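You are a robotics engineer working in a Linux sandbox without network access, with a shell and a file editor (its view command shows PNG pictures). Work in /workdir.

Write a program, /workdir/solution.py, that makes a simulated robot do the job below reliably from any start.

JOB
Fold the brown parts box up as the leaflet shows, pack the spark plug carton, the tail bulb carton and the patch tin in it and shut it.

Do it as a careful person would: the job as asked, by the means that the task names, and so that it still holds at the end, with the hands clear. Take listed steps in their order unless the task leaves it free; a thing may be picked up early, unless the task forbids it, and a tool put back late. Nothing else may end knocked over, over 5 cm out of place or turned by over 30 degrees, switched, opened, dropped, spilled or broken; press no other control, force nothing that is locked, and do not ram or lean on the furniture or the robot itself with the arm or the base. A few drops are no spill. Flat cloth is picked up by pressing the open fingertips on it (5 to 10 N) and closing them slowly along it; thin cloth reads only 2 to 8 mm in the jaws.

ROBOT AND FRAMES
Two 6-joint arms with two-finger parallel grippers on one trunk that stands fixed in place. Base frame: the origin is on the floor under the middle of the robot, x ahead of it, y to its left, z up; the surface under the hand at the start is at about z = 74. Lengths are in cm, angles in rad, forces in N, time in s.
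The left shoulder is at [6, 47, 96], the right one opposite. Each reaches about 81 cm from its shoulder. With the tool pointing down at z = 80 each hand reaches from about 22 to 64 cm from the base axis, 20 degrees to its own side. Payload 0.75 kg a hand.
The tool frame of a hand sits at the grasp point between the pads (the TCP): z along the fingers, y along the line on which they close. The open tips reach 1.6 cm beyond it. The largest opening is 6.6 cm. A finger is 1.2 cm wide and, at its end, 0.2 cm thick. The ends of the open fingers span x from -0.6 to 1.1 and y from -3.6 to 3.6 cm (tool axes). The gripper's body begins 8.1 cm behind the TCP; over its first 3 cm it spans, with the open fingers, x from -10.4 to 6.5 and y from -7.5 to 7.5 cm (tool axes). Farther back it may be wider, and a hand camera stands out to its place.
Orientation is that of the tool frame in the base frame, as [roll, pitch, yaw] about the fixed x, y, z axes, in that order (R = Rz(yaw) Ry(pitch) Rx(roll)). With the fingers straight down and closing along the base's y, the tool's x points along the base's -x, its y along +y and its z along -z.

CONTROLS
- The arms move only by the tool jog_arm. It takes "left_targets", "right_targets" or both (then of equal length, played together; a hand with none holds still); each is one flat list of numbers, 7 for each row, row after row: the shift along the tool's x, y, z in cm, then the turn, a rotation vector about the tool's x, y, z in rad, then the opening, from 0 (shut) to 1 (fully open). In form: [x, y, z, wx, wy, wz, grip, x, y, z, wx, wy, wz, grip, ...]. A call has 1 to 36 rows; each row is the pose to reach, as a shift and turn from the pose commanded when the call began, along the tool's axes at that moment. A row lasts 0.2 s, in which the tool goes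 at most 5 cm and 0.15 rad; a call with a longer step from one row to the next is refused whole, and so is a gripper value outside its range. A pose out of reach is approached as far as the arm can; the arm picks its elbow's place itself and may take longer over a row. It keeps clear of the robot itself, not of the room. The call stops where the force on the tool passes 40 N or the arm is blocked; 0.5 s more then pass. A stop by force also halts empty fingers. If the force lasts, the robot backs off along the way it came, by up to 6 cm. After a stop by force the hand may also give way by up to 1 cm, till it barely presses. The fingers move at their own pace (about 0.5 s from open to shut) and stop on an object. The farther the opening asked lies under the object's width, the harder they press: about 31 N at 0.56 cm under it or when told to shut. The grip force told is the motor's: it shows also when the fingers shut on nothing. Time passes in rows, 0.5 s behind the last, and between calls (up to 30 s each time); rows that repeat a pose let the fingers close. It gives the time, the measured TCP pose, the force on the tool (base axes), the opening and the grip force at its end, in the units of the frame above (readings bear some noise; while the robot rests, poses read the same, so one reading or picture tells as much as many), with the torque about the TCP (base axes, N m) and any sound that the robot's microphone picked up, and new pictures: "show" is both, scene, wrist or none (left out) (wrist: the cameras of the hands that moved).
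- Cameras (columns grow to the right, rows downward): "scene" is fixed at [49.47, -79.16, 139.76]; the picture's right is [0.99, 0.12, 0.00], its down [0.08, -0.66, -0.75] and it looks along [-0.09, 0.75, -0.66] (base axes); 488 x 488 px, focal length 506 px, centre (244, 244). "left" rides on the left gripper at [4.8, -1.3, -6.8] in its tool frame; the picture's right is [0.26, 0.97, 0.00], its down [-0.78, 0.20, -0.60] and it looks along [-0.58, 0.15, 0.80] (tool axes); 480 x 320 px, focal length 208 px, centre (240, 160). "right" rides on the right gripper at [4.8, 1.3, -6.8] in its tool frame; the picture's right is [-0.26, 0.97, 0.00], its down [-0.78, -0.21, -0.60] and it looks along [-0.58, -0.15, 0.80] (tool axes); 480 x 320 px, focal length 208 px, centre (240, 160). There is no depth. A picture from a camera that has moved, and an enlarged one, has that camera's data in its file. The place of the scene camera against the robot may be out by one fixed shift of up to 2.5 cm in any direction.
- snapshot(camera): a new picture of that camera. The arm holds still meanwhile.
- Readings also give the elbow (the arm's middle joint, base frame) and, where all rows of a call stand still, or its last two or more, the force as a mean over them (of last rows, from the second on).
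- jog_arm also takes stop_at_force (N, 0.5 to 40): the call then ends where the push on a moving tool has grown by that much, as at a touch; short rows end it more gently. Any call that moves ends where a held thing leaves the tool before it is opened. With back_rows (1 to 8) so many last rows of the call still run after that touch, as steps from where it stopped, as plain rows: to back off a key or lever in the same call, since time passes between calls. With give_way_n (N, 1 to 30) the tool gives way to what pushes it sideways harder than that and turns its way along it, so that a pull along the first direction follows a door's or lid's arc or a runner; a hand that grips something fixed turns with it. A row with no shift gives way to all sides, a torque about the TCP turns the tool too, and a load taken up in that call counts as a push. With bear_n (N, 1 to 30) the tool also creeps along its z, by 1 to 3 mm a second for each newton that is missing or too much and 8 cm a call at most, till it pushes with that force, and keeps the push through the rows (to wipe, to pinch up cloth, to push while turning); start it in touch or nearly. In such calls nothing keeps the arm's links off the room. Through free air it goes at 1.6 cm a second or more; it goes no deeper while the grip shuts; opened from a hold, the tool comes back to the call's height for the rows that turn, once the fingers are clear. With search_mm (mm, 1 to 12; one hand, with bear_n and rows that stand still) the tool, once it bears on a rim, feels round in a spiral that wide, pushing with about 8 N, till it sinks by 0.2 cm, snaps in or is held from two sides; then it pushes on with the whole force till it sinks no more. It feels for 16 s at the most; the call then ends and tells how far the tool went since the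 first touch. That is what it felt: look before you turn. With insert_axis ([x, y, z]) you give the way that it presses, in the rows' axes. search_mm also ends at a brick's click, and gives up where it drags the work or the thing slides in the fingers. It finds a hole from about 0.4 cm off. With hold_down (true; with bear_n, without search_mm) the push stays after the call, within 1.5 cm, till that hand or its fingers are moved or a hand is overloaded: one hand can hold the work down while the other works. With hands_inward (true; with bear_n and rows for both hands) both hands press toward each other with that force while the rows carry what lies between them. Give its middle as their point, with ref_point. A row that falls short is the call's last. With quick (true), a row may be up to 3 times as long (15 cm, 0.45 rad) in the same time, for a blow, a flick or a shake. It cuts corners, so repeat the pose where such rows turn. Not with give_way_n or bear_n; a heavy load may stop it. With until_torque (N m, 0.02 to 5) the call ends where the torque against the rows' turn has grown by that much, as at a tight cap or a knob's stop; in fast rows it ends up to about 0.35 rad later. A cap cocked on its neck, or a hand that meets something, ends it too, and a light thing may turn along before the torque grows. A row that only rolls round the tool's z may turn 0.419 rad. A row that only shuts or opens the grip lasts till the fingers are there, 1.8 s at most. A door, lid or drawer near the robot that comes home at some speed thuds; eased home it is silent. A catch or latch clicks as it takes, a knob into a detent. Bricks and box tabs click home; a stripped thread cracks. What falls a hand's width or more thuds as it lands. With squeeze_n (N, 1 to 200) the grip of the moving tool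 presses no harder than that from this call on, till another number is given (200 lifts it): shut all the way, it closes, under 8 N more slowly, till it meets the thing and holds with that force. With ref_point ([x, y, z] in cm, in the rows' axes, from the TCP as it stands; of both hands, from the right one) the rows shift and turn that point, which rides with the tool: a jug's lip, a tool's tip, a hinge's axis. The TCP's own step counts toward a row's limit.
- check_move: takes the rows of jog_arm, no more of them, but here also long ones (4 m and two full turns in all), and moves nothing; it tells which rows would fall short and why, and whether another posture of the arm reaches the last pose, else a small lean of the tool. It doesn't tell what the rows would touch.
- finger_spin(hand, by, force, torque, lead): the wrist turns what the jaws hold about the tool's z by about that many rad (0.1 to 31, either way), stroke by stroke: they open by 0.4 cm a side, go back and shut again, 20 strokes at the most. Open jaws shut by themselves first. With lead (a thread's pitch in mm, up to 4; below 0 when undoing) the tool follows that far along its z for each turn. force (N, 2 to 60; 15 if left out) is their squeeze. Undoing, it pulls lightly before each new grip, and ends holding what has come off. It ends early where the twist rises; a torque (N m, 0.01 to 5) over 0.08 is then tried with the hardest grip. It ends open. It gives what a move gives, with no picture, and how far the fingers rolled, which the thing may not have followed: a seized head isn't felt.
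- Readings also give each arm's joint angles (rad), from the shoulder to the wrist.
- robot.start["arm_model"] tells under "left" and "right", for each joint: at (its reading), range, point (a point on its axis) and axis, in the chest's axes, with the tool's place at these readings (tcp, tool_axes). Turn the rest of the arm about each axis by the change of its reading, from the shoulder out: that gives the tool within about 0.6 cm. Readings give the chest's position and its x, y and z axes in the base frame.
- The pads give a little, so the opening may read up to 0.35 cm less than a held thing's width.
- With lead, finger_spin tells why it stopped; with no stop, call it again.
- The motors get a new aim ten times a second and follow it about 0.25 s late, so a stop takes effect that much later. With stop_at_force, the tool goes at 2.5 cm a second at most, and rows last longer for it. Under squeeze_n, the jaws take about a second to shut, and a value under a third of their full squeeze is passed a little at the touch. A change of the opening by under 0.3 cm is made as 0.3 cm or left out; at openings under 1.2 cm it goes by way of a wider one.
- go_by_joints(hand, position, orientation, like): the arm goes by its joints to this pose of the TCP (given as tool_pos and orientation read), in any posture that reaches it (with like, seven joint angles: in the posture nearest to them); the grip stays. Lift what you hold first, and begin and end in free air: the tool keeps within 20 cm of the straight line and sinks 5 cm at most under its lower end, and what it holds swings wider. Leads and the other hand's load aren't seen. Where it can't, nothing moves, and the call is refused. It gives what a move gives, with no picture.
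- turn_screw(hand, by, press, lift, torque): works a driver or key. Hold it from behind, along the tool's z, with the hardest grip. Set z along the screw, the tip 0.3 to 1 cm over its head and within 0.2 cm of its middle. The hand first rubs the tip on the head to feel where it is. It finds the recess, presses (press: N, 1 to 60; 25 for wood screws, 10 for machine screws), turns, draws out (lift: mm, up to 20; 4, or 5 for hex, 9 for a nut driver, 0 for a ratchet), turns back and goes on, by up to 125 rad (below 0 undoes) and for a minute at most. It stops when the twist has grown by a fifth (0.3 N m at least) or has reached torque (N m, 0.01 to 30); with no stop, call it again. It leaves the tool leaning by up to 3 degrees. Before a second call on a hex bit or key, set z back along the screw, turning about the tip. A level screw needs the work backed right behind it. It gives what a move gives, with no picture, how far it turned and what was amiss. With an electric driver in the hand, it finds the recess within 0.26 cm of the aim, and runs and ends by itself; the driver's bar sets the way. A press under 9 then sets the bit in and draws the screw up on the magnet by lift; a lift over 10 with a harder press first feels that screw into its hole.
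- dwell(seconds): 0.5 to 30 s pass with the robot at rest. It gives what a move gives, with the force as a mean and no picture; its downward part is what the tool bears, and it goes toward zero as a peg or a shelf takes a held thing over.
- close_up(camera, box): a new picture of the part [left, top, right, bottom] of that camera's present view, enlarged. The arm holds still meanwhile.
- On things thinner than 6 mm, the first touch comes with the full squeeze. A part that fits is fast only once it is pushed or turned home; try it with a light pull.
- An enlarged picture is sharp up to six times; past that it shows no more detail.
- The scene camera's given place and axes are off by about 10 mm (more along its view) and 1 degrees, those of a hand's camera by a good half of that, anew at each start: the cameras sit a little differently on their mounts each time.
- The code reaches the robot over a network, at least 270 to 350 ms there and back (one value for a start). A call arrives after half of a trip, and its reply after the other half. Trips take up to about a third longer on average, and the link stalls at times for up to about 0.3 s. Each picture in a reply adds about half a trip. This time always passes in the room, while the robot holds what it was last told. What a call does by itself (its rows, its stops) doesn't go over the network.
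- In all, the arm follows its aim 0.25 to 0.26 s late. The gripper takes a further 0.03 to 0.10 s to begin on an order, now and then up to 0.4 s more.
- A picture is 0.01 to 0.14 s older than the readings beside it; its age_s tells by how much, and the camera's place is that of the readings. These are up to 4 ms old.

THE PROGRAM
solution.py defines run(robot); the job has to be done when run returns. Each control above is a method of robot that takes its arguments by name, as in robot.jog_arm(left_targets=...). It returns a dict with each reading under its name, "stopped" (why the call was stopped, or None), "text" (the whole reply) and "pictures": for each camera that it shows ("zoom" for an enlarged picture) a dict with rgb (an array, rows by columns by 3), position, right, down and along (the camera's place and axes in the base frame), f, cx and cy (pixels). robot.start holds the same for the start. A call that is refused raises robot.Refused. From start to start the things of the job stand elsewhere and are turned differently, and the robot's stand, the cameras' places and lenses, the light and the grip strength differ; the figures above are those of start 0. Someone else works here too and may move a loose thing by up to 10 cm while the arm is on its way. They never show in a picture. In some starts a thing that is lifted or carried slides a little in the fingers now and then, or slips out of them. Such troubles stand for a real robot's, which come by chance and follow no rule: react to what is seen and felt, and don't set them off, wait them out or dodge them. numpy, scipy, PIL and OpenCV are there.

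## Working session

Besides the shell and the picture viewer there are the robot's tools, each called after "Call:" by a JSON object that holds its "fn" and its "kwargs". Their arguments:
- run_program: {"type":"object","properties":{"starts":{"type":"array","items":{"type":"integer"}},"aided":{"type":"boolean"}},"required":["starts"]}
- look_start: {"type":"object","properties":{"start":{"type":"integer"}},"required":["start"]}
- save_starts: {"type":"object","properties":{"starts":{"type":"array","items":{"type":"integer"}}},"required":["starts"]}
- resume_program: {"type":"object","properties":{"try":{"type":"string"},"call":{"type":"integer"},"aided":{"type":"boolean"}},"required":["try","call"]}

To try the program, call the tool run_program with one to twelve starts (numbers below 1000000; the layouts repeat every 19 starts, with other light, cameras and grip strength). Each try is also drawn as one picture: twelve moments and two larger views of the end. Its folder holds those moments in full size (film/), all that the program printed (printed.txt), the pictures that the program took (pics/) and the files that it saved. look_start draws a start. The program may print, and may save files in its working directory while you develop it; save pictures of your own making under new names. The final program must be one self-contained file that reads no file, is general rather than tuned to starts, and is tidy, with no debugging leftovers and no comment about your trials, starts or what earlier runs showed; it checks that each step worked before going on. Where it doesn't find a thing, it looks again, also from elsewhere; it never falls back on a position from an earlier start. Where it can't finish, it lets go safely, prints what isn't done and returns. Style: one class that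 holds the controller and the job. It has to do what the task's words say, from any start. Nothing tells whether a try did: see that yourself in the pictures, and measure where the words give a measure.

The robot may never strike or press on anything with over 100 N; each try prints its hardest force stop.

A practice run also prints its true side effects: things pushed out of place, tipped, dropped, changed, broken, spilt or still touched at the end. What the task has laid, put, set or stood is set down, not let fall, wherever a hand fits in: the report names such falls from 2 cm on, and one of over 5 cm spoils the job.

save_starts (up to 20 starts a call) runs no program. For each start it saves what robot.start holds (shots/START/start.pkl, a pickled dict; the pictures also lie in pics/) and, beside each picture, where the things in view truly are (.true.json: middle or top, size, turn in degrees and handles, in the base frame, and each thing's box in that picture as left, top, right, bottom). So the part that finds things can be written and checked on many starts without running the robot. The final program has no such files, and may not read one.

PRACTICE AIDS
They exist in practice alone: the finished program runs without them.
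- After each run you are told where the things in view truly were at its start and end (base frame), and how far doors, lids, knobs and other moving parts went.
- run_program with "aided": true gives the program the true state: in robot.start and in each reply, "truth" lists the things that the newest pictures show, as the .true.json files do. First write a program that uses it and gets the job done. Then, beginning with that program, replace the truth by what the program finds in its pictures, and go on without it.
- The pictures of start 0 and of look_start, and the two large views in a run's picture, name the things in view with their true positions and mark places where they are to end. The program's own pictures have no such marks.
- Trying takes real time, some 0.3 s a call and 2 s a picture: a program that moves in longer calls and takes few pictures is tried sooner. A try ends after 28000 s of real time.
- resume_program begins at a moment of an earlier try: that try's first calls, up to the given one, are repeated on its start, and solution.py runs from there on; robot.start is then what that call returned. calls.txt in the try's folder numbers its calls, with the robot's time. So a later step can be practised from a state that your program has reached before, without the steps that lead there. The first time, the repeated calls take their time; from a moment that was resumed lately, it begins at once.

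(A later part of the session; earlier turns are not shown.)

View /workdir/pics/a.png

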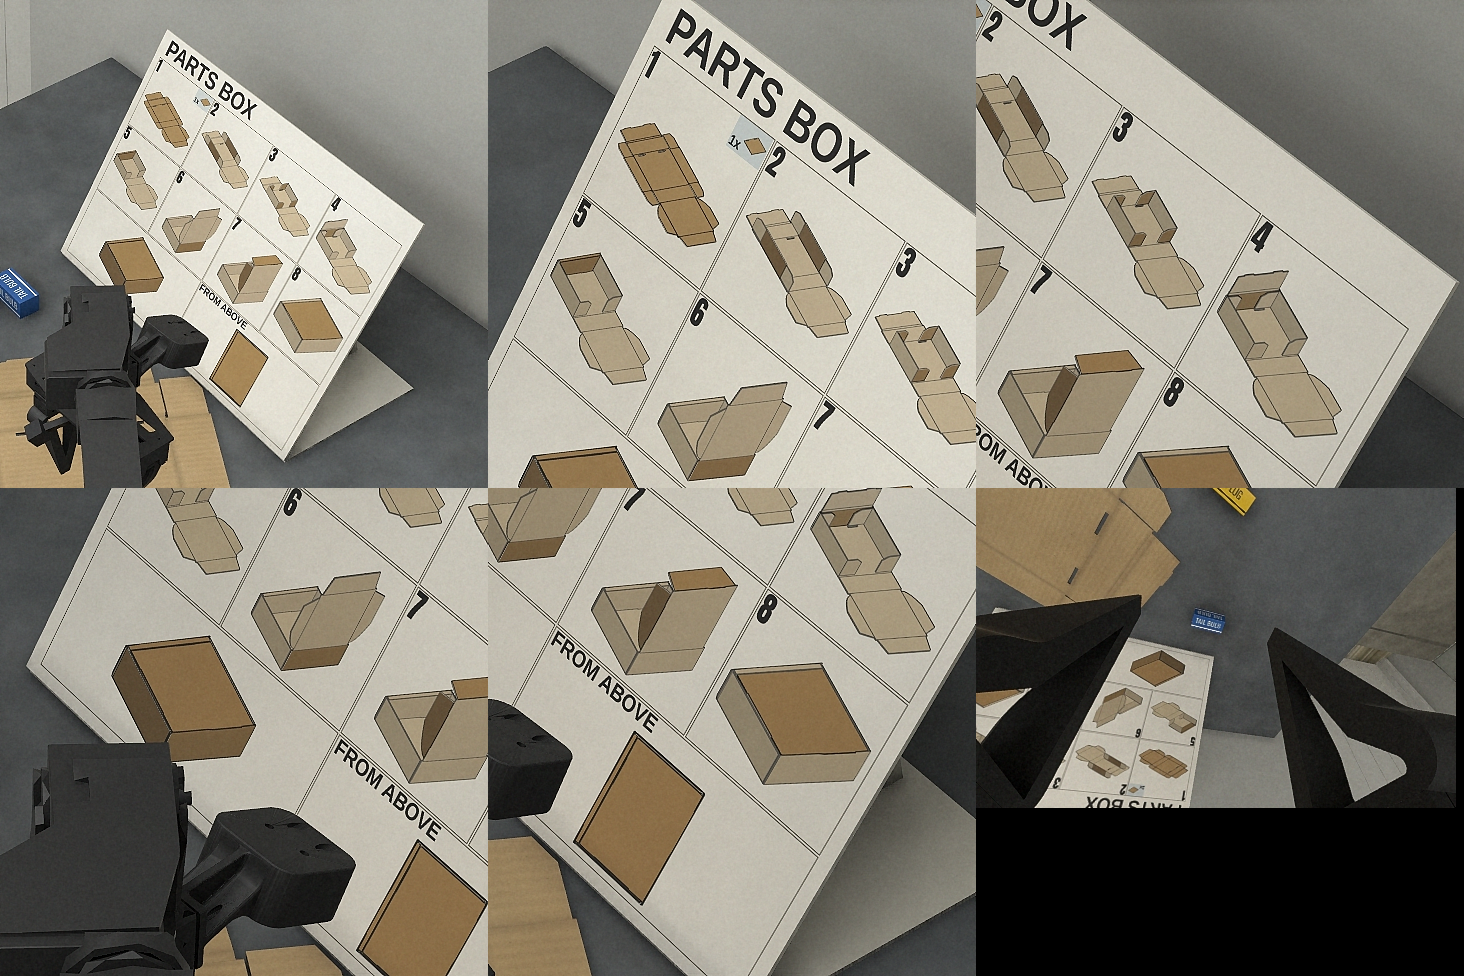

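```bash
cd /workdir; cat > solution.py <<'E'
def run(robot):
    s=robot.start['pictures']['scene']
    if abs(s['position'][0]-12.66)<1:
        for c in [(30,190),(65,160),(97,138),(127,122),(52,225),(88,195),(120,172),(146,155),(92,245),(155,200)]:
            robot.close_up(camera="scene", box=[max(0,c[0]-30),c[1]-30,max(0,c[0]-30)+60,c[1]+30])
    else:
        robot.close_up(camera="scene", box=[190,165,360,335])
        for x in (190,270):
            for y in (170,250):
                robot.close_up(camera="scene", box=[x,y,x+90,y+90])
E
```

```text
(no output)
```

Call:
{"fn": "run_program", "kwargs": {"starts": [16,9]}}

```text
start 16: the program ran to its end; ended at 5 s after 10 calls; force stops 0; side effects: none; picture: runs/003_start16/film.png
truly, at the start (base frame, cm): brown parts box middle [44.5, 13.0, 74.1], turned 140.0 degrees; spark plug carton middle [65.5, 31.8, 75.2], turned -155.0 degrees; brown parts box inside top [44.4, 12.9, 74.3], turned 140.0 degrees; tail bulb carton middle [61.4, 39.3, 75.3], turned -46.0 degrees; patch tin middle [58.2, -23.3, 75.0], turned 128.0 degrees; brown parts box lid middle [31.8, -2.3, 74.1], turned to -0.0 degrees (shut 90.0, open 0.0); brown parts box back wall middle [38.0, 5.1, 74.1], turned to -0.0 degrees (shut 90.0, open 0.0); brown parts box left lid wing middle [40.2, -9.7, 74.1], turned to 0.0 degrees (shut 90.0, open 0.0); brown parts box lid flap middle [25.9, -9.5, 74.1], turned to 0.0 degrees (shut 90.0, open 0.0); brown parts box left back ear middle [47.4, -2.6, 74.1], turned to 0.0 degrees (shut 90.0, open 0.0); brown parts box right lid wing middle [23.0, 4.5, 74.1], turned to 0.0 degrees (shut 90.0, open 0.0); brown parts box right front ear middle [41.6, 28.7, 74.1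], turned to -0.0 degrees (shut 90.0, open 0.0); brown parts box right back ear middle [28.6, 12.9, 74.1], turned to 0.0 degrees (shut 90.0, open 0.0); brown parts box right side middle [35.1, 20.8, 74.1], turned to 0.0 degrees (shut 90.0, open 0.0); brown parts box left side middle [53.9, 5.2, 74.1], turned to -0.0 degrees (shut 90.0, open 0.0); brown parts box wall top middle [52.8, 23.1, 74.1], turned to -0.0 degrees (shut 90.0, open 0.0)
truly, at the end (base frame, cm): brown parts box middle [44.5, 13.0, 74.1], turned 140.0 degrees; spark plug carton middle [65.5, 31.8, 75.2], turned -155.0 degrees; brown parts box inside top [44.4, 12.9, 74.3], turned 140.0 degrees; tail bulb carton middle [61.4, 39.3, 75.3], turned -46.0 degrees; patch tin middle [58.2, -23.3, 75.0], turned 128.0 degrees; brown parts box lid middle [31.8, -2.3, 74.1], turned to -0.0 degrees (shut 90.0, open 0.0); brown parts box back wall middle [38.0, 5.1, 74.1], turned to -0.0 degrees (shut 90.0, open 0.0); brown parts box left lid wing middle [40.2, -9.7, 74.1], turned to 0.0 degrees (shut 90.0, open 0.0); brown parts box lid flap middle [25.9, -9.5, 74.1], turned to 0.0 degrees (shut 90.0, open 0.0); brown parts box left back ear middle [47.4, -2.6, 74.1], turned to 0.0 degrees (shut 90.0, open 0.0); brown parts box right lid wing middle [23.0, 4.5, 74.1], turned to 0.0 degrees (shut 90.0, open 0.0); brown parts box right front ear middle [41.6, 28.7, 74.1], turned to -0.0 degrees (shut 90.0, open 0.0); brown parts box right back ear middle [28.6, 12.9, 74.1], turned to 0.0 degrees (shut 90.0, open 0.0); brown parts box right side middle [35.1, 20.8, 74.1], turned to 0.0 degrees (shut 90.0, open 0.0); brown parts box left side middle [53.9, 5.2, 74.1], turned to -0.0 degrees (shut 90.0, open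 0.0); brown parts box wall top middle [52.8, 23.1, 74.1], turned to -0.0 degrees (shut 90.0, open 0.0)
truly, parts that move: brown parts box lid turns from 90 (shut) to 0 (open) degrees: -0 at the start, -0 to -0 on the way, -0 at the end; brown parts box back wall turns from 90 (shut) to 0 (open) degrees: -0 at the start, -0 to -0 on the way, -0 at the end; brown parts box left lid wing turns from 90 (shut) to 0 (open) degrees: 0 at the start, 0 to 0 on the way, 0 at the end; brown parts box lid flap turns from 90 (shut) to 0 (open) degrees: 0 at the start, 0 to 0 on the way, 0 at the end; brown parts box left back ear turns from 90 (shut) to 0 (open) degrees: 0 at the start, 0 to 0 on the way, 0 at the end; brown parts box right lid wing turns from 90 (shut) to 0 (open) degrees: 0 at the start, 0 to 0 on the way, 0 at the end; brown parts box right front ear turns from 90 (shut) to 0 (open) degrees: -0 at the start, -0 to -0 on the way, -0 at the end; brown parts box right back ear turns from 90 (shut) to 0 (open) degrees: 0 at the start, 0 to 0 on the way, 0 at the end

start 9: the program ran to its end; ended at 2 s after 5 calls; force stops 0; side effects: none; picture: runs/003_start9/film.png
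truly, at the start (base frame, cm): brown parts box middle [43.6, 6.5, 74.1], turned -172.0 degrees; spark plug carton middle [57.2, 31.6, 75.2], turned 135.0 degrees; brown parts box inside top [43.7, 6.3, 74.3], turned -172.0 degrees; tail bulb carton middle [42.2, 47.0, 75.3], turned 47.0 degrees; patch tin middle [43.3, -35.9, 75.0], turned -130.0 degrees; brown parts box right back ear middle [33.0, -5.3, 74.1], turned to 0.0 degrees (shut 90.0, open 0.0); brown parts box right side middle [31.5, 4.8, 74.1], turned to 0.0 degrees (shut 90.0, open 0.0); brown parts box inner wall middle [41.4, 22.3, 74.1], turned to -0.0 degrees (shut 90.0, open 0.0); brown parts box right lid wing middle [35.5, -15.1, 74.1], turned to 0.0 degrees (shut 90.0, open 0.0); brown parts box wall top middle [41.8, 19.5, 74.1], turned to -0.0 degrees (shut 90.0, open 0.0); brown parts box right front ear middle [30.1, 14.9, 74.1], turned to -0.0 degrees (shut 90.0, open 0.0); brown parts box front wall middle [42.2, 16.6, 74.1], turned to -0.0 degrees (shut 90.0, open 0.0); brown parts box back wall middle [45.1, -3.6, 74.1], turned to -0.0 degrees (shut 90.0, open 0.0); brown parts box lid middle [46.5, -13.2, 74.1], turned to 0.0 degrees (shut 90.0, open 0.0); brown parts box left front ear middle [54.3, 18.4, 74.1], turned to -0.0 degrees (shut 90.0, open 0.0); brown parts box lid flap middle [47.8, -22.4, 74.1], turned to 0.0 degrees (shut 90.0, open 0.0)
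truly, at the end (base frame, cm): brown parts box middle [43.6, 6.5, 74.1], turned -172.0 degrees; spark plug carton middle [57.2, 31.6, 75.2], turned 135.0 degrees; brown parts box inside top [43.7, 6.3, 74.3], turned -172.0 degrees; tail bulb carton middle [42.2, 47.0, 75.3], turned 47.0 degrees; patch tin middle [43.3, -35.9, 75.0], turned -130.0 degrees; brown parts box right back ear middle [33.0, -5.3, 74.1], turned to 0.0 degrees (shut 90.0, open 0.0); brown parts box right side middle [31.5, 4.8, 74.1], turned to 0.0 degrees (shut 90.0, open 0.0); brown parts box inner wall middle [41.4, 22.3, 74.1], turned to -0.0 degrees (shut 90.0, open 0.0); brown parts box right lid wing middle [35.5, -15.1, 74.1], turned to 0.0 degrees (shut 90.0, open 0.0); brown parts box wall top middle [41.8, 19.5, 74.1], turned to -0.0 degrees (shut 90.0, open 0.0); brown parts box right front ear middle [30.1, 14.9, 74.1], turned to -0.0 degrees (shut 90.0, open 0.0); brown parts box front wall middle [42.2, 16.6, 74.1], turned to -0.0 degrees (shut 90.0, open 0.0); brown parts box back wall middle [45.1, -3.6, 74.1], turned to -0.0 degrees (shut 90.0, open 0.0); brown parts box lid middle [46.5, -13.2, 74.1], turned to 0.0 degrees (shut 90.0, open 0.0); brown parts box left front ear middle [54.3, 18.4, 74.1], turned to -0.0 degrees (shut 90.0, open 0.0); brown parts box lid flap middle [47.8, -22.4, 74.1], turned to 0.0 degrees (shut 90.0, open 0.0)
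truly, parts that move: brown parts box right back ear turns from 90 (shut) to 0 (open) degrees: 0 at the start, 0 to 0 on the way, 0 at the end; brown parts box right side turns from 90 (shut) to 0 (open) degrees: 0 at the start, 0 to 0 on the way, 0 at the end; brown parts box inner wall turns from 90 (shut) to 0 (open) degrees: -0 at the start, -0 to -0 on the way, -0 at the end; brown parts box right lid wing turns from 90 (shut) to 0 (open) degrees: 0 at the start, 0 to 0 on the way, 0 at the end; brown parts box wall top turns from 90 (shut) to 0 (open) degrees: -0 at the start, -0 to -0 on the way, -0 at the end; brown parts box right front ear turns from 90 (shut) to 0 (open) degrees: -0 at the start, -0 to -0 on the way, -0 at the end; brown parts box front wall turns from 90 (shut) to 0 (open) degrees: -0 at the start, -0 to -0 on the way, -0 at the end; brown parts box back wall turns from 90 (shut) to 0 (open) degrees: -0 at the start, -0 to -0 on the way, -0 at the end
```

```bash
cd /workdir; mkdir -p tools; cat > tools/mont.py <<'E'
import sys
from PIL import Image, ImageDraw
out=sys.argv[1]; cols=int(sys.argv[2]); sc=float(sys.argv[3]); fs=sys.argv[4:]
ims=[Image.open(f).convert('RGB') for f in fs]
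w=int(max(i.size[0] for i in ims)*sc); h=int(max(i.size[1] for i in ims)*sc)
W=Image.new('RGB',(w*cols,h*((len(ims)+cols-1)//cols)))
for j,(im,f) in enumerate(zip(ims,fs)):
    im=im.resize((int(im.size[0]*sc),int(im.size[1]*sc)),Image.LANCZOS)
    ImageDraw.Draw(im).text((3,3),f.split('/')[-1][:-4],fill=(255,255,0))
    W.paste(im,((j%cols)*w,(j//cols)*h))
W.save(out)
E
python3 tools/mont.py pics/a.png 4 0.85 runs/003_start16/pics/00[1-8]_zoom.png; python3 tools/mont.py pics/b.png 3 1 runs/003_start9/pics/*zoom.png
```

```text
(no output)
```

View /workdir/pics/a.png

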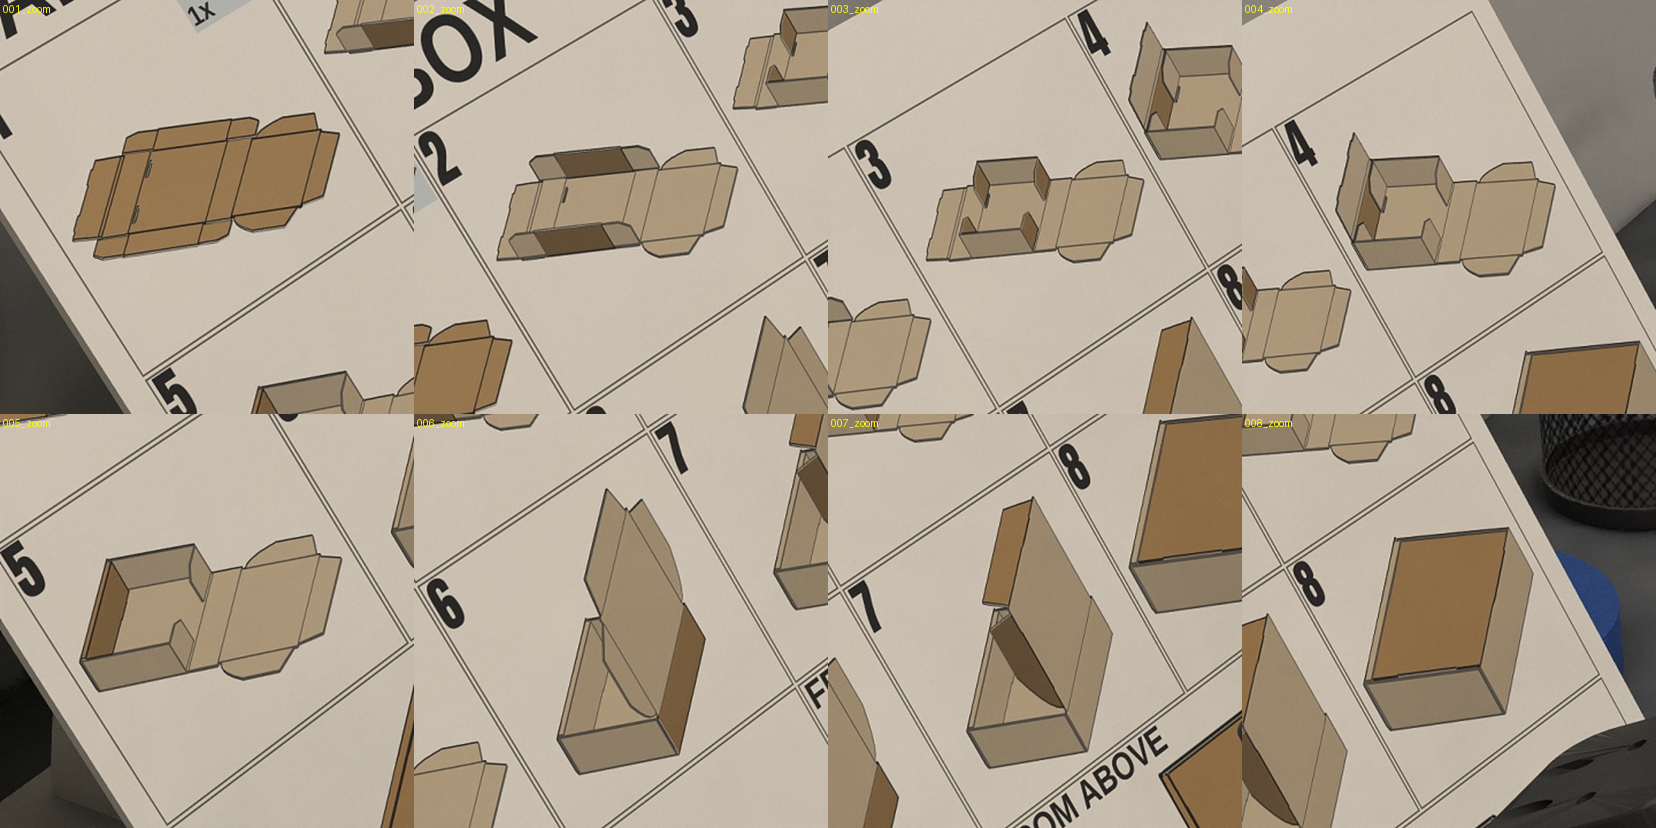

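View /workdir/pics/b.png

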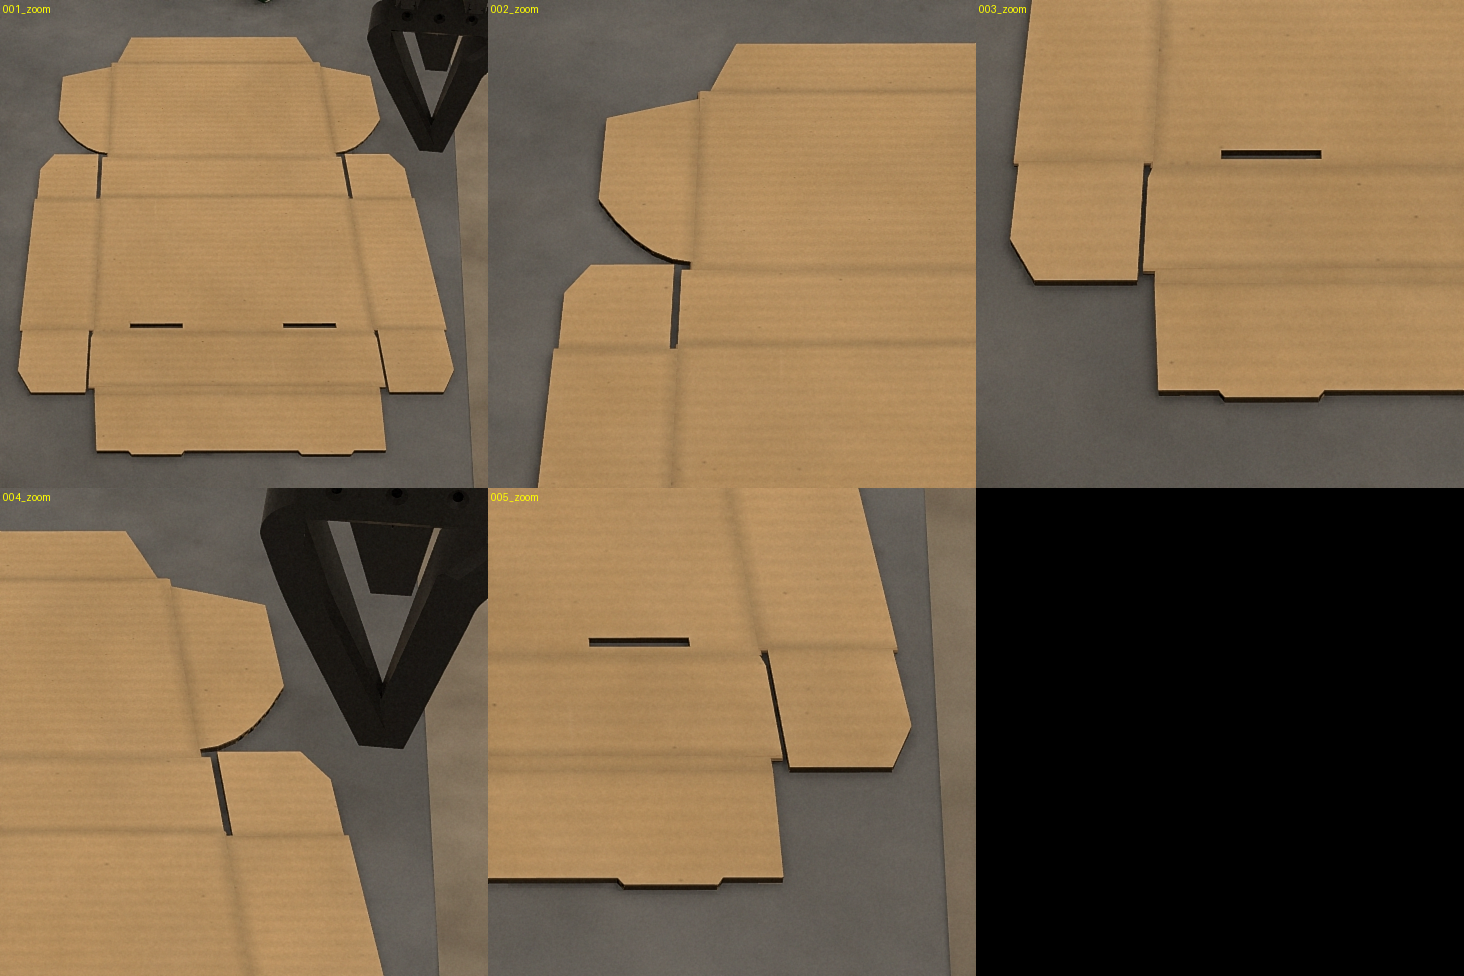

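```bash
cd /workdir; cat > tools/geom.py <<'E'
import json,numpy as np,collections,glob
acc=collections.defaultdict(lambda:collections.defaultdict(list))
for i in range(19):
  for cam in ['scene','left','right']:
    t=json.load(open(f'shots/{i}/pics/000_{cam}.true.json'))['things']
    d={x['name']:x for x in t}
    b=json.load(open(f'shots/{i}/pics/000_scene.true.json'))['things']
    b={x['name']:x for x in b}['brown parts box']
    a=np.radians(b['yaw']); R=np.array([[np.cos(a),-np.sin(a),0],[np.sin(a),np.cos(a),0],[0,0,1]])
    c=np.array(b['centre']); c[2]=74
    for n,x in d.items():
        if not n.startswith('brown'): continue
        for k in ['centre','pivot','top']:
            if k in x: acc[n][k].append(R.T@(np.array(x[k])-c))
        if 'axis' in x: acc[n]['axis'].append(R.T@np.array(x['axis']))
        if 'handles' in x: acc[n]['h'].append(R.T@(np.array(x['handles'][0])-c))
        if 'shut_open' in x: acc[n]['so'].append(x['shut_open'])
for n,v in acc.items():
    print(n,{k:np.round(np.mean(x,0),2).tolist() for k,x in v.items()})
names=set()
for f in glob.glob('shots/*/pics/*.true.json'):
    names|={x['name'] for x in json.load(open(f))['things']}
print(names)
E
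python3 tools/geom.py
cat > tools/rect.py <<'E'
import json,numpy as np,cv2
from PIL import Image
def rect(f,c,yaw,ppc=25,xr=(-18,18),yr=(-33,21),z=74.3):
    cam=json.load(open(f[:-4]+'.json')); im=np.array(Image.open(f).convert('RGB'))
    a=np.radians(yaw)
    X,Y=np.meshgrid(np.arange(xr[0],xr[1],1/ppc),np.arange(yr[0],yr[1],1/ppc))
    P=np.stack([c[0]+X*np.cos(a)-Y*np.sin(a),c[1]+X*np.sin(a)+Y*np.cos(a),X*0+z],-1)-cam['position']
    d=P@cam['along']; u=cam['cx']+cam['f']*(P@cam['right'])/d; v=cam['cy']+cam['f']*(P@cam['down'])/d
    return cv2.remap(im,u.astype('f4')-.5,v.astype('f4')-.5,cv2.INTER_CUBIC)
E
cat runs/003_start9/pics/001_zoom.json
```

```text
brown parts box {'centre': [0.0, 0.0, 0.1]}
brown parts box inside {'top': [-0.02, 0.16, 0.3]}
brown parts box back wall {'centre': [-0.0, 10.22, 0.1], 'pivot': [0.0, 7.66, 0.1], 'axis': [1.0, -0.0, 0.0], 'so': [90.0, 0.0]}
brown parts box lid {'centre': [0.0, 19.91, 0.1], 'pivot': [-0.0, 12.75, 0.1], 'axis': [1.0, -0.0, 0.0], 'so': [90.0, 0.0]}
brown parts box left back ear {'centre': [-12.22, 10.13, 0.1], 'pivot': [-12.28, 7.27, 0.1], 'axis': [1.0, 0.0, 0.0], 'h': [-11.2, 12.33, 0.1], 'so': [90.0, 0.0]}
brown parts box left lid wing {'centre': [-11.18, 20.21, 0.1], 'pivot': [-9.23, 19.92, 0.1], 'axis': [-0.0, 1.0, 0.0], 'h': [-12.73, 21.42, 0.1], 'so': [90.0, 0.0]}
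brown parts box right lid wing {'centre': [11.15, 20.24, 0.1], 'pivot': [9.2, 19.92, 0.1], 'axis': [-0.0, -1.0, 0.0], 'h': [12.7, 21.43, 0.1], 'so': [90.0, 0.0]}
brown parts box right back ear {'centre': [12.19, 10.15, 0.1], 'pivot': [12.27, 7.31, 0.1], 'axis': [1.0, -0.0, 0.0], 'h': [11.78, 12.35, 0.1], 'so': [90.0, 0.0]}
brown parts box lid flap {'centre': [-0.02, 29.18, 0.1], 'pivot': [-0.02, 27.05, 0.1], 'axis': [1.0, 0.0, 0.0], 'h': [-0.03, 30.56, 0.1], 'so': [90.0, 0.0]}
brown parts box right front ear {'centre': [12.19, -10.25, 0.1], 'pivot': [12.27, -7.34, 0.1], 'axis': [-1.0, -0.0, 0.0], 'h': [11.78, -12.53, 0.1], 'so': [90.0, 0.0]}
brown parts box left side {'centre': [-12.22, -0.0, 0.1], 'pivot': [-9.65, -0.01, 0.1], 'axis': [0.0, 1.0, 0.0], 'so': [90.0, 0.0]}
brown parts box right side {'centre': [12.21, -0.03, 0.1], 'pivot': [9.66, -0.02, 0.1], 'axis': [0.0, -1.0, 0.0], 'so': [90.0, 0.0]}
brown parts box wall top {'centre': [-0.02, -13.12, 0.1], 'pivot': [-0.01, -12.78, 0.1], 'axis': [-1.0, 0.0, 0.0], 'so': [90.0, 0.0]}
brown parts box inner wall {'centre': [-0.03, -15.97, 0.1], 'pivot': [-0.04, -13.44, 0.1], 'axis': [-1.0, 0.0, 0.0], 'h': [-0.05, -17.69, 0.1], 'so': [90.0, 0.0]}
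brown parts box left front ear {'centre': [-12.25, -10.22, 0.1], 'pivot': [-12.31, -7.29, 0.1], 'axis': [-1.0, 0.0, 0.0], 'h': [-11.23, -12.52, 0.1], 'so': [90.0, 0.0]}
brown parts box front wall {'centre': [-0.03, -10.24, 0.1], 'pivot': [-0.03, -7.67, 0.1], 'axis': [-1.0, 0.0, 0.0], 'so': [90.0, 0.0]}
{'brown parts box', 'brown parts box right back ear', 'brown parts box front wall', 'brown parts box inside', 'brown parts box left side', 'brown parts box right side', 'brown parts box lid flap', 'spark plug carton', 'brown parts box left back ear', 'brown parts box left front ear', 'brown parts box inner wall', 'tail bulb carton', 'brown parts box left lid wing', 'brown parts box back wall', 'brown parts box right front ear', 'brown parts box wall top', 'brown parts box right lid wing', 'patch tin', 'brown parts box lid'}
{"position": [38.9, 81.21, 137.27], "right": [-0.9897, -0.1432, 0.0], "down": [-0.0899, 0.6209, -0.7788], "along": [0.1116, -0.7707, -0.6273], "f": 1326.2, "cx": 155.0, "cy": 226.8, "age_s": 0.057}
```

```bash
cd /workdir; cat > tools/r1.py <<'E'
import sys; sys.path.insert(0,'tools')
from rect import *
ppc=26
im=rect('runs/003_start9/pics/001_zoom.png',(43.6,6.5),-172,ppc,(-19,19),(-22,35))
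im=np.ascontiguousarray(im[::-1])
H=im.shape[0]
for x in range(-18,19,2):
    cv2.line(im,(int((x+19)*ppc),0),(int((x+19)*ppc),10),(255,255,0),1); cv2.putText(im,str(x),(int((x+19)*ppc)-8,22),0,.4,(255,255,0))
for y in range(-22,35,2):
    cv2.line(im,(0,H-int((y+22)*ppc)),(10,H-int((y+22)*ppc)),(255,255,0),1); cv2.putText(im,str(y),(12,H-int((y+22)*ppc)+4),0,.4,(255,255,0))
Image.fromarray(im).save('pics/a.png')
E
python3 tools/r1.py
```

```text
(no output)
```

View /workdir/pics/a.png

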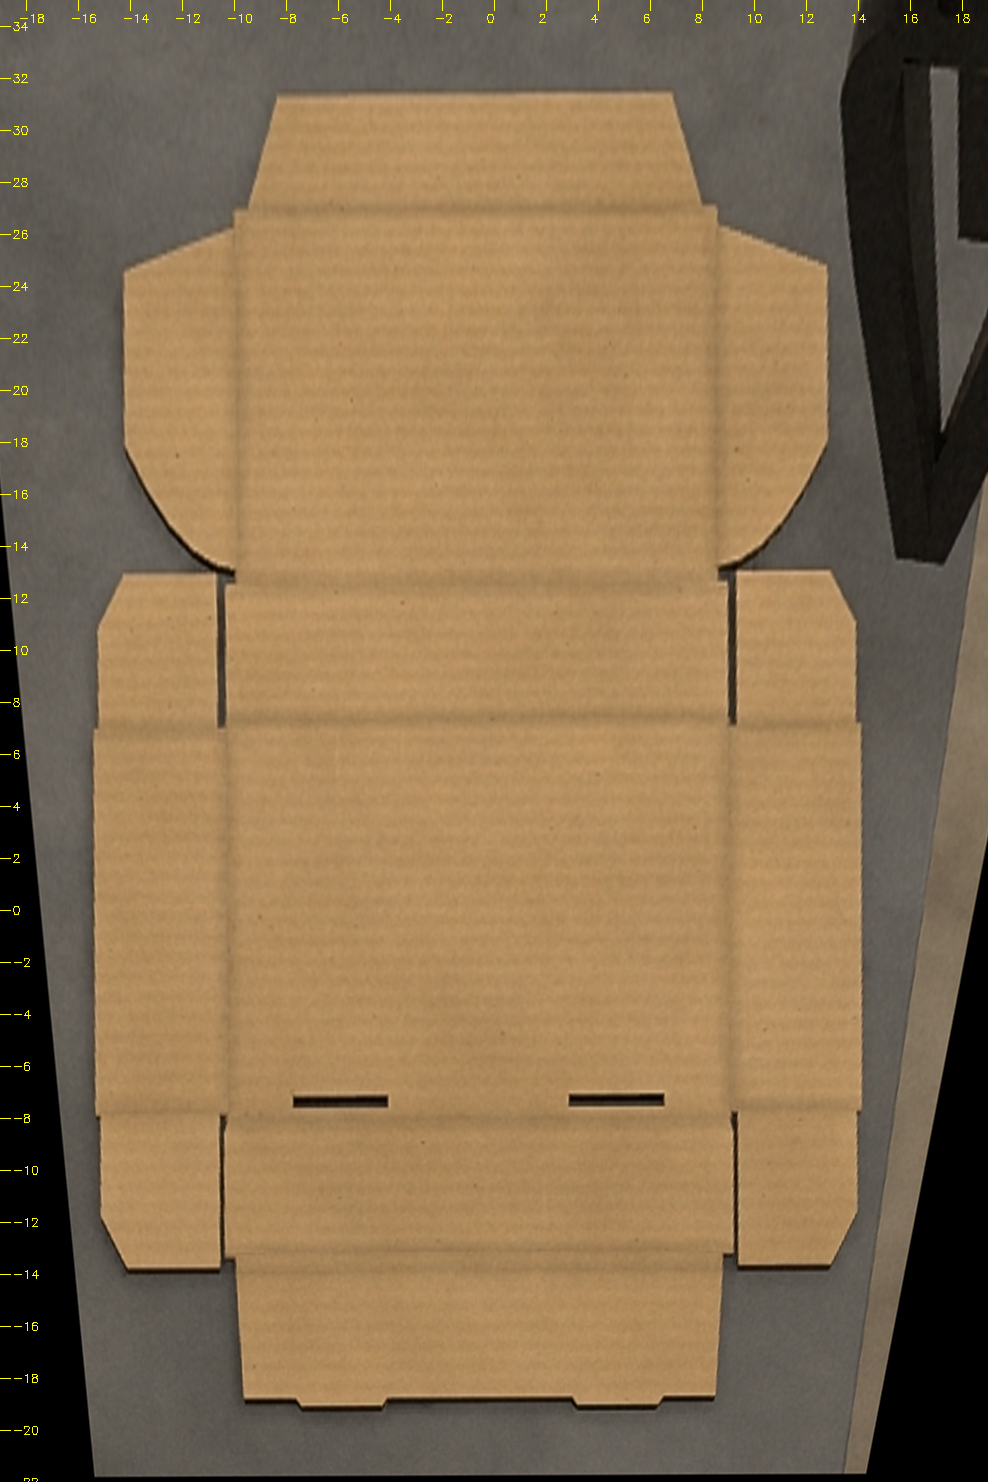

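```bash
cd /workdir; python3 -m pip list 2>/dev/null | head -30; cat > solution.py <<'E'
import numpy as np, pickle
from scipy.spatial.transform import Rotation as Rot
def run(robot):
    np.set_printoptions(precision=2,suppress=True)
    print([m for m in dir(robot) if not m.startswith('_')])
    r=robot.jog_arm(left_targets=[0,0,3,0,0,0,1, 0,0,6,0,0,0,1, 0,0,9,0,0,0,1, 0,0,12,0,0,0,1], show='none')
    print(r['text']); print(list(r.keys()))
    r=robot.dwell(seconds=1); print(r['text'])
    def zoom(p,h=45):
        s=robot.start['pictures']['scene']; d=np.array(p)-s['position']
        u=s['cx']+s['f']*(d@s['right'])/(d@s['along']); v=s['cy']+s['f']*(d@s['down'])/(d@s['along'])
        z=robot.close_up(camera='scene',box=[int(u-h),int(v-h),int(u+h),int(v+h)])
    zoom(np.array(r['left_tool_pos'])+[0,0,7],100)
    for k in range(4):
        rows=[]
        for i in range(1,3): rows+=[0,0,0,0,0,0.39*i,1 if k<2 else 0]
        r=robot.jog_arm(left_targets=rows+rows[-7:]*3, show='none')
        print(r['left_tool_pos'],r['left_orientation'],r['left_joint angles'],r['left_width'],r['clock'])
        zoom(np.array(r['left_tool_pos'])+[0,0,7],100)
    r=robot.snapshot(camera='left'); print(r['text'])
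    r=robot.check_move(left_targets=[-60,0,0,0,0,0,1]); print(r)
E
```

```text
(no output)
```

Call:
{"fn": "run_program", "kwargs": {"starts": [16]}}

```text
start 16: the program ran to its end; ended at 14 s after 13 calls; force stops 0; side effects: none; picture: runs/004_start16/film.png
truly, at the start (base frame, cm): brown parts box middle [44.5, 13.0, 74.1], turned 140.0 degrees; spark plug carton middle [65.5, 31.8, 75.2], turned -155.0 degrees; brown parts box inside top [44.4, 12.9, 74.3], turned 140.0 degrees; tail bulb carton middle [61.4, 39.3, 75.3], turned -46.0 degrees; patch tin middle [58.2, -23.3, 75.0], turned 128.0 degrees; brown parts box lid middle [31.8, -2.3, 74.1], turned to -0.0 degrees (shut 90.0, open 0.0); brown parts box back wall middle [38.0, 5.1, 74.1], turned to -0.0 degrees (shut 90.0, open 0.0); brown parts box left lid wing middle [40.2, -9.7, 74.1], turned to 0.0 degrees (shut 90.0, open 0.0); brown parts box lid flap middle [25.9, -9.5, 74.1], turned to 0.0 degrees (shut 90.0, open 0.0); brown parts box left back ear middle [47.4, -2.6, 74.1], turned to 0.0 degrees (shut 90.0, open 0.0); brown parts box right lid wing middle [23.0, 4.5, 74.1], turned to 0.0 degrees (shut 90.0, open 0.0); brown parts box right front ear middle [41.6, 28.7, 74.1], turned to -0.0 degrees (shut 90.0, open 0.0); brown parts box right back ear middle [28.6, 12.9, 74.1], turned to 0.0 degrees (shut 90.0, open 0.0); brown parts box right side middle [35.1, 20.8, 74.1], turned to 0.0 degrees (shut 90.0, open 0.0); brown parts box left side middle [53.9, 5.2, 74.1], turned to -0.0 degrees (shut 90.0, open 0.0); brown parts box wall top middle [52.8, 23.1, 74.1], turned to -0.0 degrees (shut 90.0, open 0.0)
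truly, at the end (base frame, cm): brown parts box middle [44.5, 13.0, 74.1], turned 140.0 degrees; spark plug carton middle [65.5, 31.8, 75.2], turned -155.0 degrees; brown parts box inside top [44.4, 12.9, 74.3], turned 140.0 degrees; tail bulb carton middle [61.4, 39.3, 75.3], turned -46.0 degrees; patch tin middle [58.2, -23.3, 75.0], turned 128.0 degrees; brown parts box right front ear middle [41.6, 28.7, 74.1], turned to -0.0 degrees (shut 90.0, open 0.0); brown parts box right side middle [35.1, 20.8, 74.1], turned to 0.0 degrees (shut 90.0, open 0.0); brown parts box wall top middle [52.8, 23.1, 74.1], turned to -0.0 degrees (shut 90.0, open 0.0); brown parts box inner wall middle [54.7, 25.3, 74.1], turned to -0.0 degrees (shut 90.0, open 0.0); brown parts box front wall middle [51.0, 20.9, 74.1], turned to -0.0 degrees (shut 90.0, open 0.0); brown parts box lid middle [31.8, -2.3, 74.1], turned to -0.0 degrees (shut 90.0, open 0.0); brown parts box back wall middle [38.0, 5.1, 74.1], turned to -0.0 degrees (shut 90.0, open 0.0); brown parts box left lid wing middle [40.2, -9.7, 74.1], turned to 0.0 degrees (shut 90.0, open 0.0); brown parts box lid flap middle [25.9, -9.5, 74.1], turned to 0.0 degrees (shut 90.0, open 0.0); brown parts box left back ear middle [47.4, -2.6, 74.1], turned to 0.0 degrees (shut 90.0, open 0.0); brown parts box right lid wing middle [23.0, 4.5, 74.1], turned to 0.0 degrees (shut 90.0, open 0.0)
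truly, parts that move: brown parts box lid turns from 90 (shut) to 0 (open) degrees: -0 at the start, -0 to -0 on the way, -0 at the end; brown parts box back wall turns from 90 (shut) to 0 (open) degrees: -0 at the start, -0 to -0 on the way, -0 at the end; brown parts box left lid wing turns from 90 (shut) to 0 (open) degrees: 0 at the start, 0 to 0 on the way, 0 at the end; brown parts box lid flap turns from 90 (shut) to 0 (open) degrees: 0 at the start, 0 to 0 on the way, 0 at the end; brown parts box left back ear turns from 90 (shut) to 0 (open) degrees: 0 at the start, 0 to 0 on the way, 0 at the end; brown parts box right lid wing turns from 90 (shut) to 0 (open) degrees: 0 at the start, 0 to 0 on the way, 0 at the end; brown parts box right front ear turns from 90 (shut) to 0 (open) degrees: -0 at the start, -0 to -0 on the way, -0 at the end; brown parts box right back ear turns from 90 (shut) to 0 (open) degrees: 0 at the start, 0 to 0 on the way, 0 at the end
['Refused', 'start']
clock: 1.5
left_tool_pos: [40.03, 34.73, 91.73]
left_orientation: [3.136, -0.005, 3.14]
left_force: [0.0, 0.3, 0.6]
left_ft_torque: [-0.01, 0.06, -0.01]
left_width: 6.6
left_finger_force: 0.0
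left_joint angles: [0.347, 0.119, 0.0, 1.913, -0.002, 1.117, 0.346]
left_elbow: [14.88, 43.79, 125.1]
right_tool_pos: [35.13, -2.56, 100.0]
right_orientation: [-3.127, -0.012, -3.138]
right_force: [0.4, 0.7, -0.2]
right_ft_torque: [0.01, -0.02, 0.03]
right_width: 6.6
right_finger_force: 0.1
right_joint angles: [0.99, 0.702, 0.0, 0.705, 0.003, 1.754, 0.984]
right_elbow: [19.1, -27.0, 115.1]
left joints allow a turn about the tool's z of: [3.316, -2.618]
chest position: [0.0, 0.0, 95.99]
chest axes: [[1.0, 0.0, 0.0], [0.0, 1.0, 0.0], [0.0, 0.0, 1.0]]
['stopped', 'text', 'clock', 'left_tool_pos', 'left_orientation', 'left_force', 'left_ft_torque', 'left_width', 'left_finger_force', 'left_joint angles', 'left_elbow', 'right_tool_pos', 'right_orientation', 'right_force', 'right_ft_torque', 'right_width', 'right_finger_force', 'right_joint angles', 'right_elbow', "left joints allow a turn about the tool's z of", 'chest position', 'chest axes', 'pictures']
clock: 3.3
left_tool_pos: [40.05, 34.72, 91.62]
left_orientation: [3.136, -0.005, 3.14]
left_force: [-0.1, 0.1, 0.9]
left_mean force: [0.33, -0.06, 1.16]
left_ft_torque: [0.03, 0.09, -0.01]
left_width: 6.6
left_finger_force: 0.1
left_joint angles: [0.347, 0.122, 0.0, 1.915, -0.002, 1.114, 0.346]
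left_elbow: [14.99, 43.7, 125.1]
right_tool_pos: [35.13, -2.56, 100.0]
right_orientation: [-3.127, -0.012, -3.138]
right_force: [-0.7, 0.0, 0.2]
right_mean force: [-0.16, -0.52, -0.33]
right_ft_torque: [0.02, -0.01, 0.01]
right_width: 6.6
right_finger_force: 0.0
right_joint angles: [0.99, 0.702, 0.0, 0.705, 0.003, 1.754, 0.984]
right_elbow: [19.1, -27.0, 115.1]
chest position: [0.0, 0.0, 95.99]
chest axes: [[1.0, 0.0, 0.0], [0.0, 1.0, 0.0], [0.0, 0.0, 1.0]]
[40.05, 34.72, 91.36] [-3.14, -0.01, 2.363] [0.347, 0.126, 0.0, 1.918, -0.003, 1.107, -0.429] 6.6 5.6
[40.08, 34.71, 91.33] [-3.136, -0.005, 1.587] [0.347, 0.126, 0.0, 1.918, -0.003, 1.105, -1.206] 6.6 7.9
[40.07, 34.71, 91.29] [-3.133, 0.002, 0.805] [0.347, 0.127, 0.0, 1.92, -0.003, 1.103, -1.99] 0.0 10.2
[40.07, 34.71, 91.27] [-3.136, 0.005, 0.028] [0.347, 0.127, 0.0, 1.92, -0.003, 1.101, -2.765] 0.0 12.6
taken
{'stopped': None, 'text': 'every row is in reach', 'every row is in reach': '', 'pictures': {}}
```

```bash
cd /workdir; python3 tools/mont.py pics/a.png 3 1 runs/004_start16/pics/*zoom.png runs/004_start16/pics/0[1-9]*_left.png runs/004_start16/pics/00[1-9]_left.png 2>/dev/null || python3 tools/mont.py pics/a.png 3 1 runs/004_start16/pics/*zoom.png $(ls runs/004_start16/pics/*_left.png | tail -1); python3 -c "
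import importlib
for m in ['numpy','scipy','cv2','PIL','matplotlib','numba','sklearn','torch']:
    try: print(m,importlib.import_module(m).__version__)
    except Exception as e: print(m,'no')
"; which gcc g++ cc
```

```text
numpy 2.3.5
scipy 1.16.1
cv2 4.12.0
PIL 12.3.0
matplotlib no
numba no
sklearn no
torch nowhich: no gcc in (/usr/local/sbin:/usr/local/bin:/usr/sbin:/usr/bin:/sbin:/bin)
which: no g++ in (/usr/local/sbin:/usr/local/bin:/usr/sbin:/usr/bin:/sbin:/bin)
which: no cc in (/usr/local/sbin:/usr/local/bin:/usr/sbin:/usr/bin:/sbin:/bin)
```

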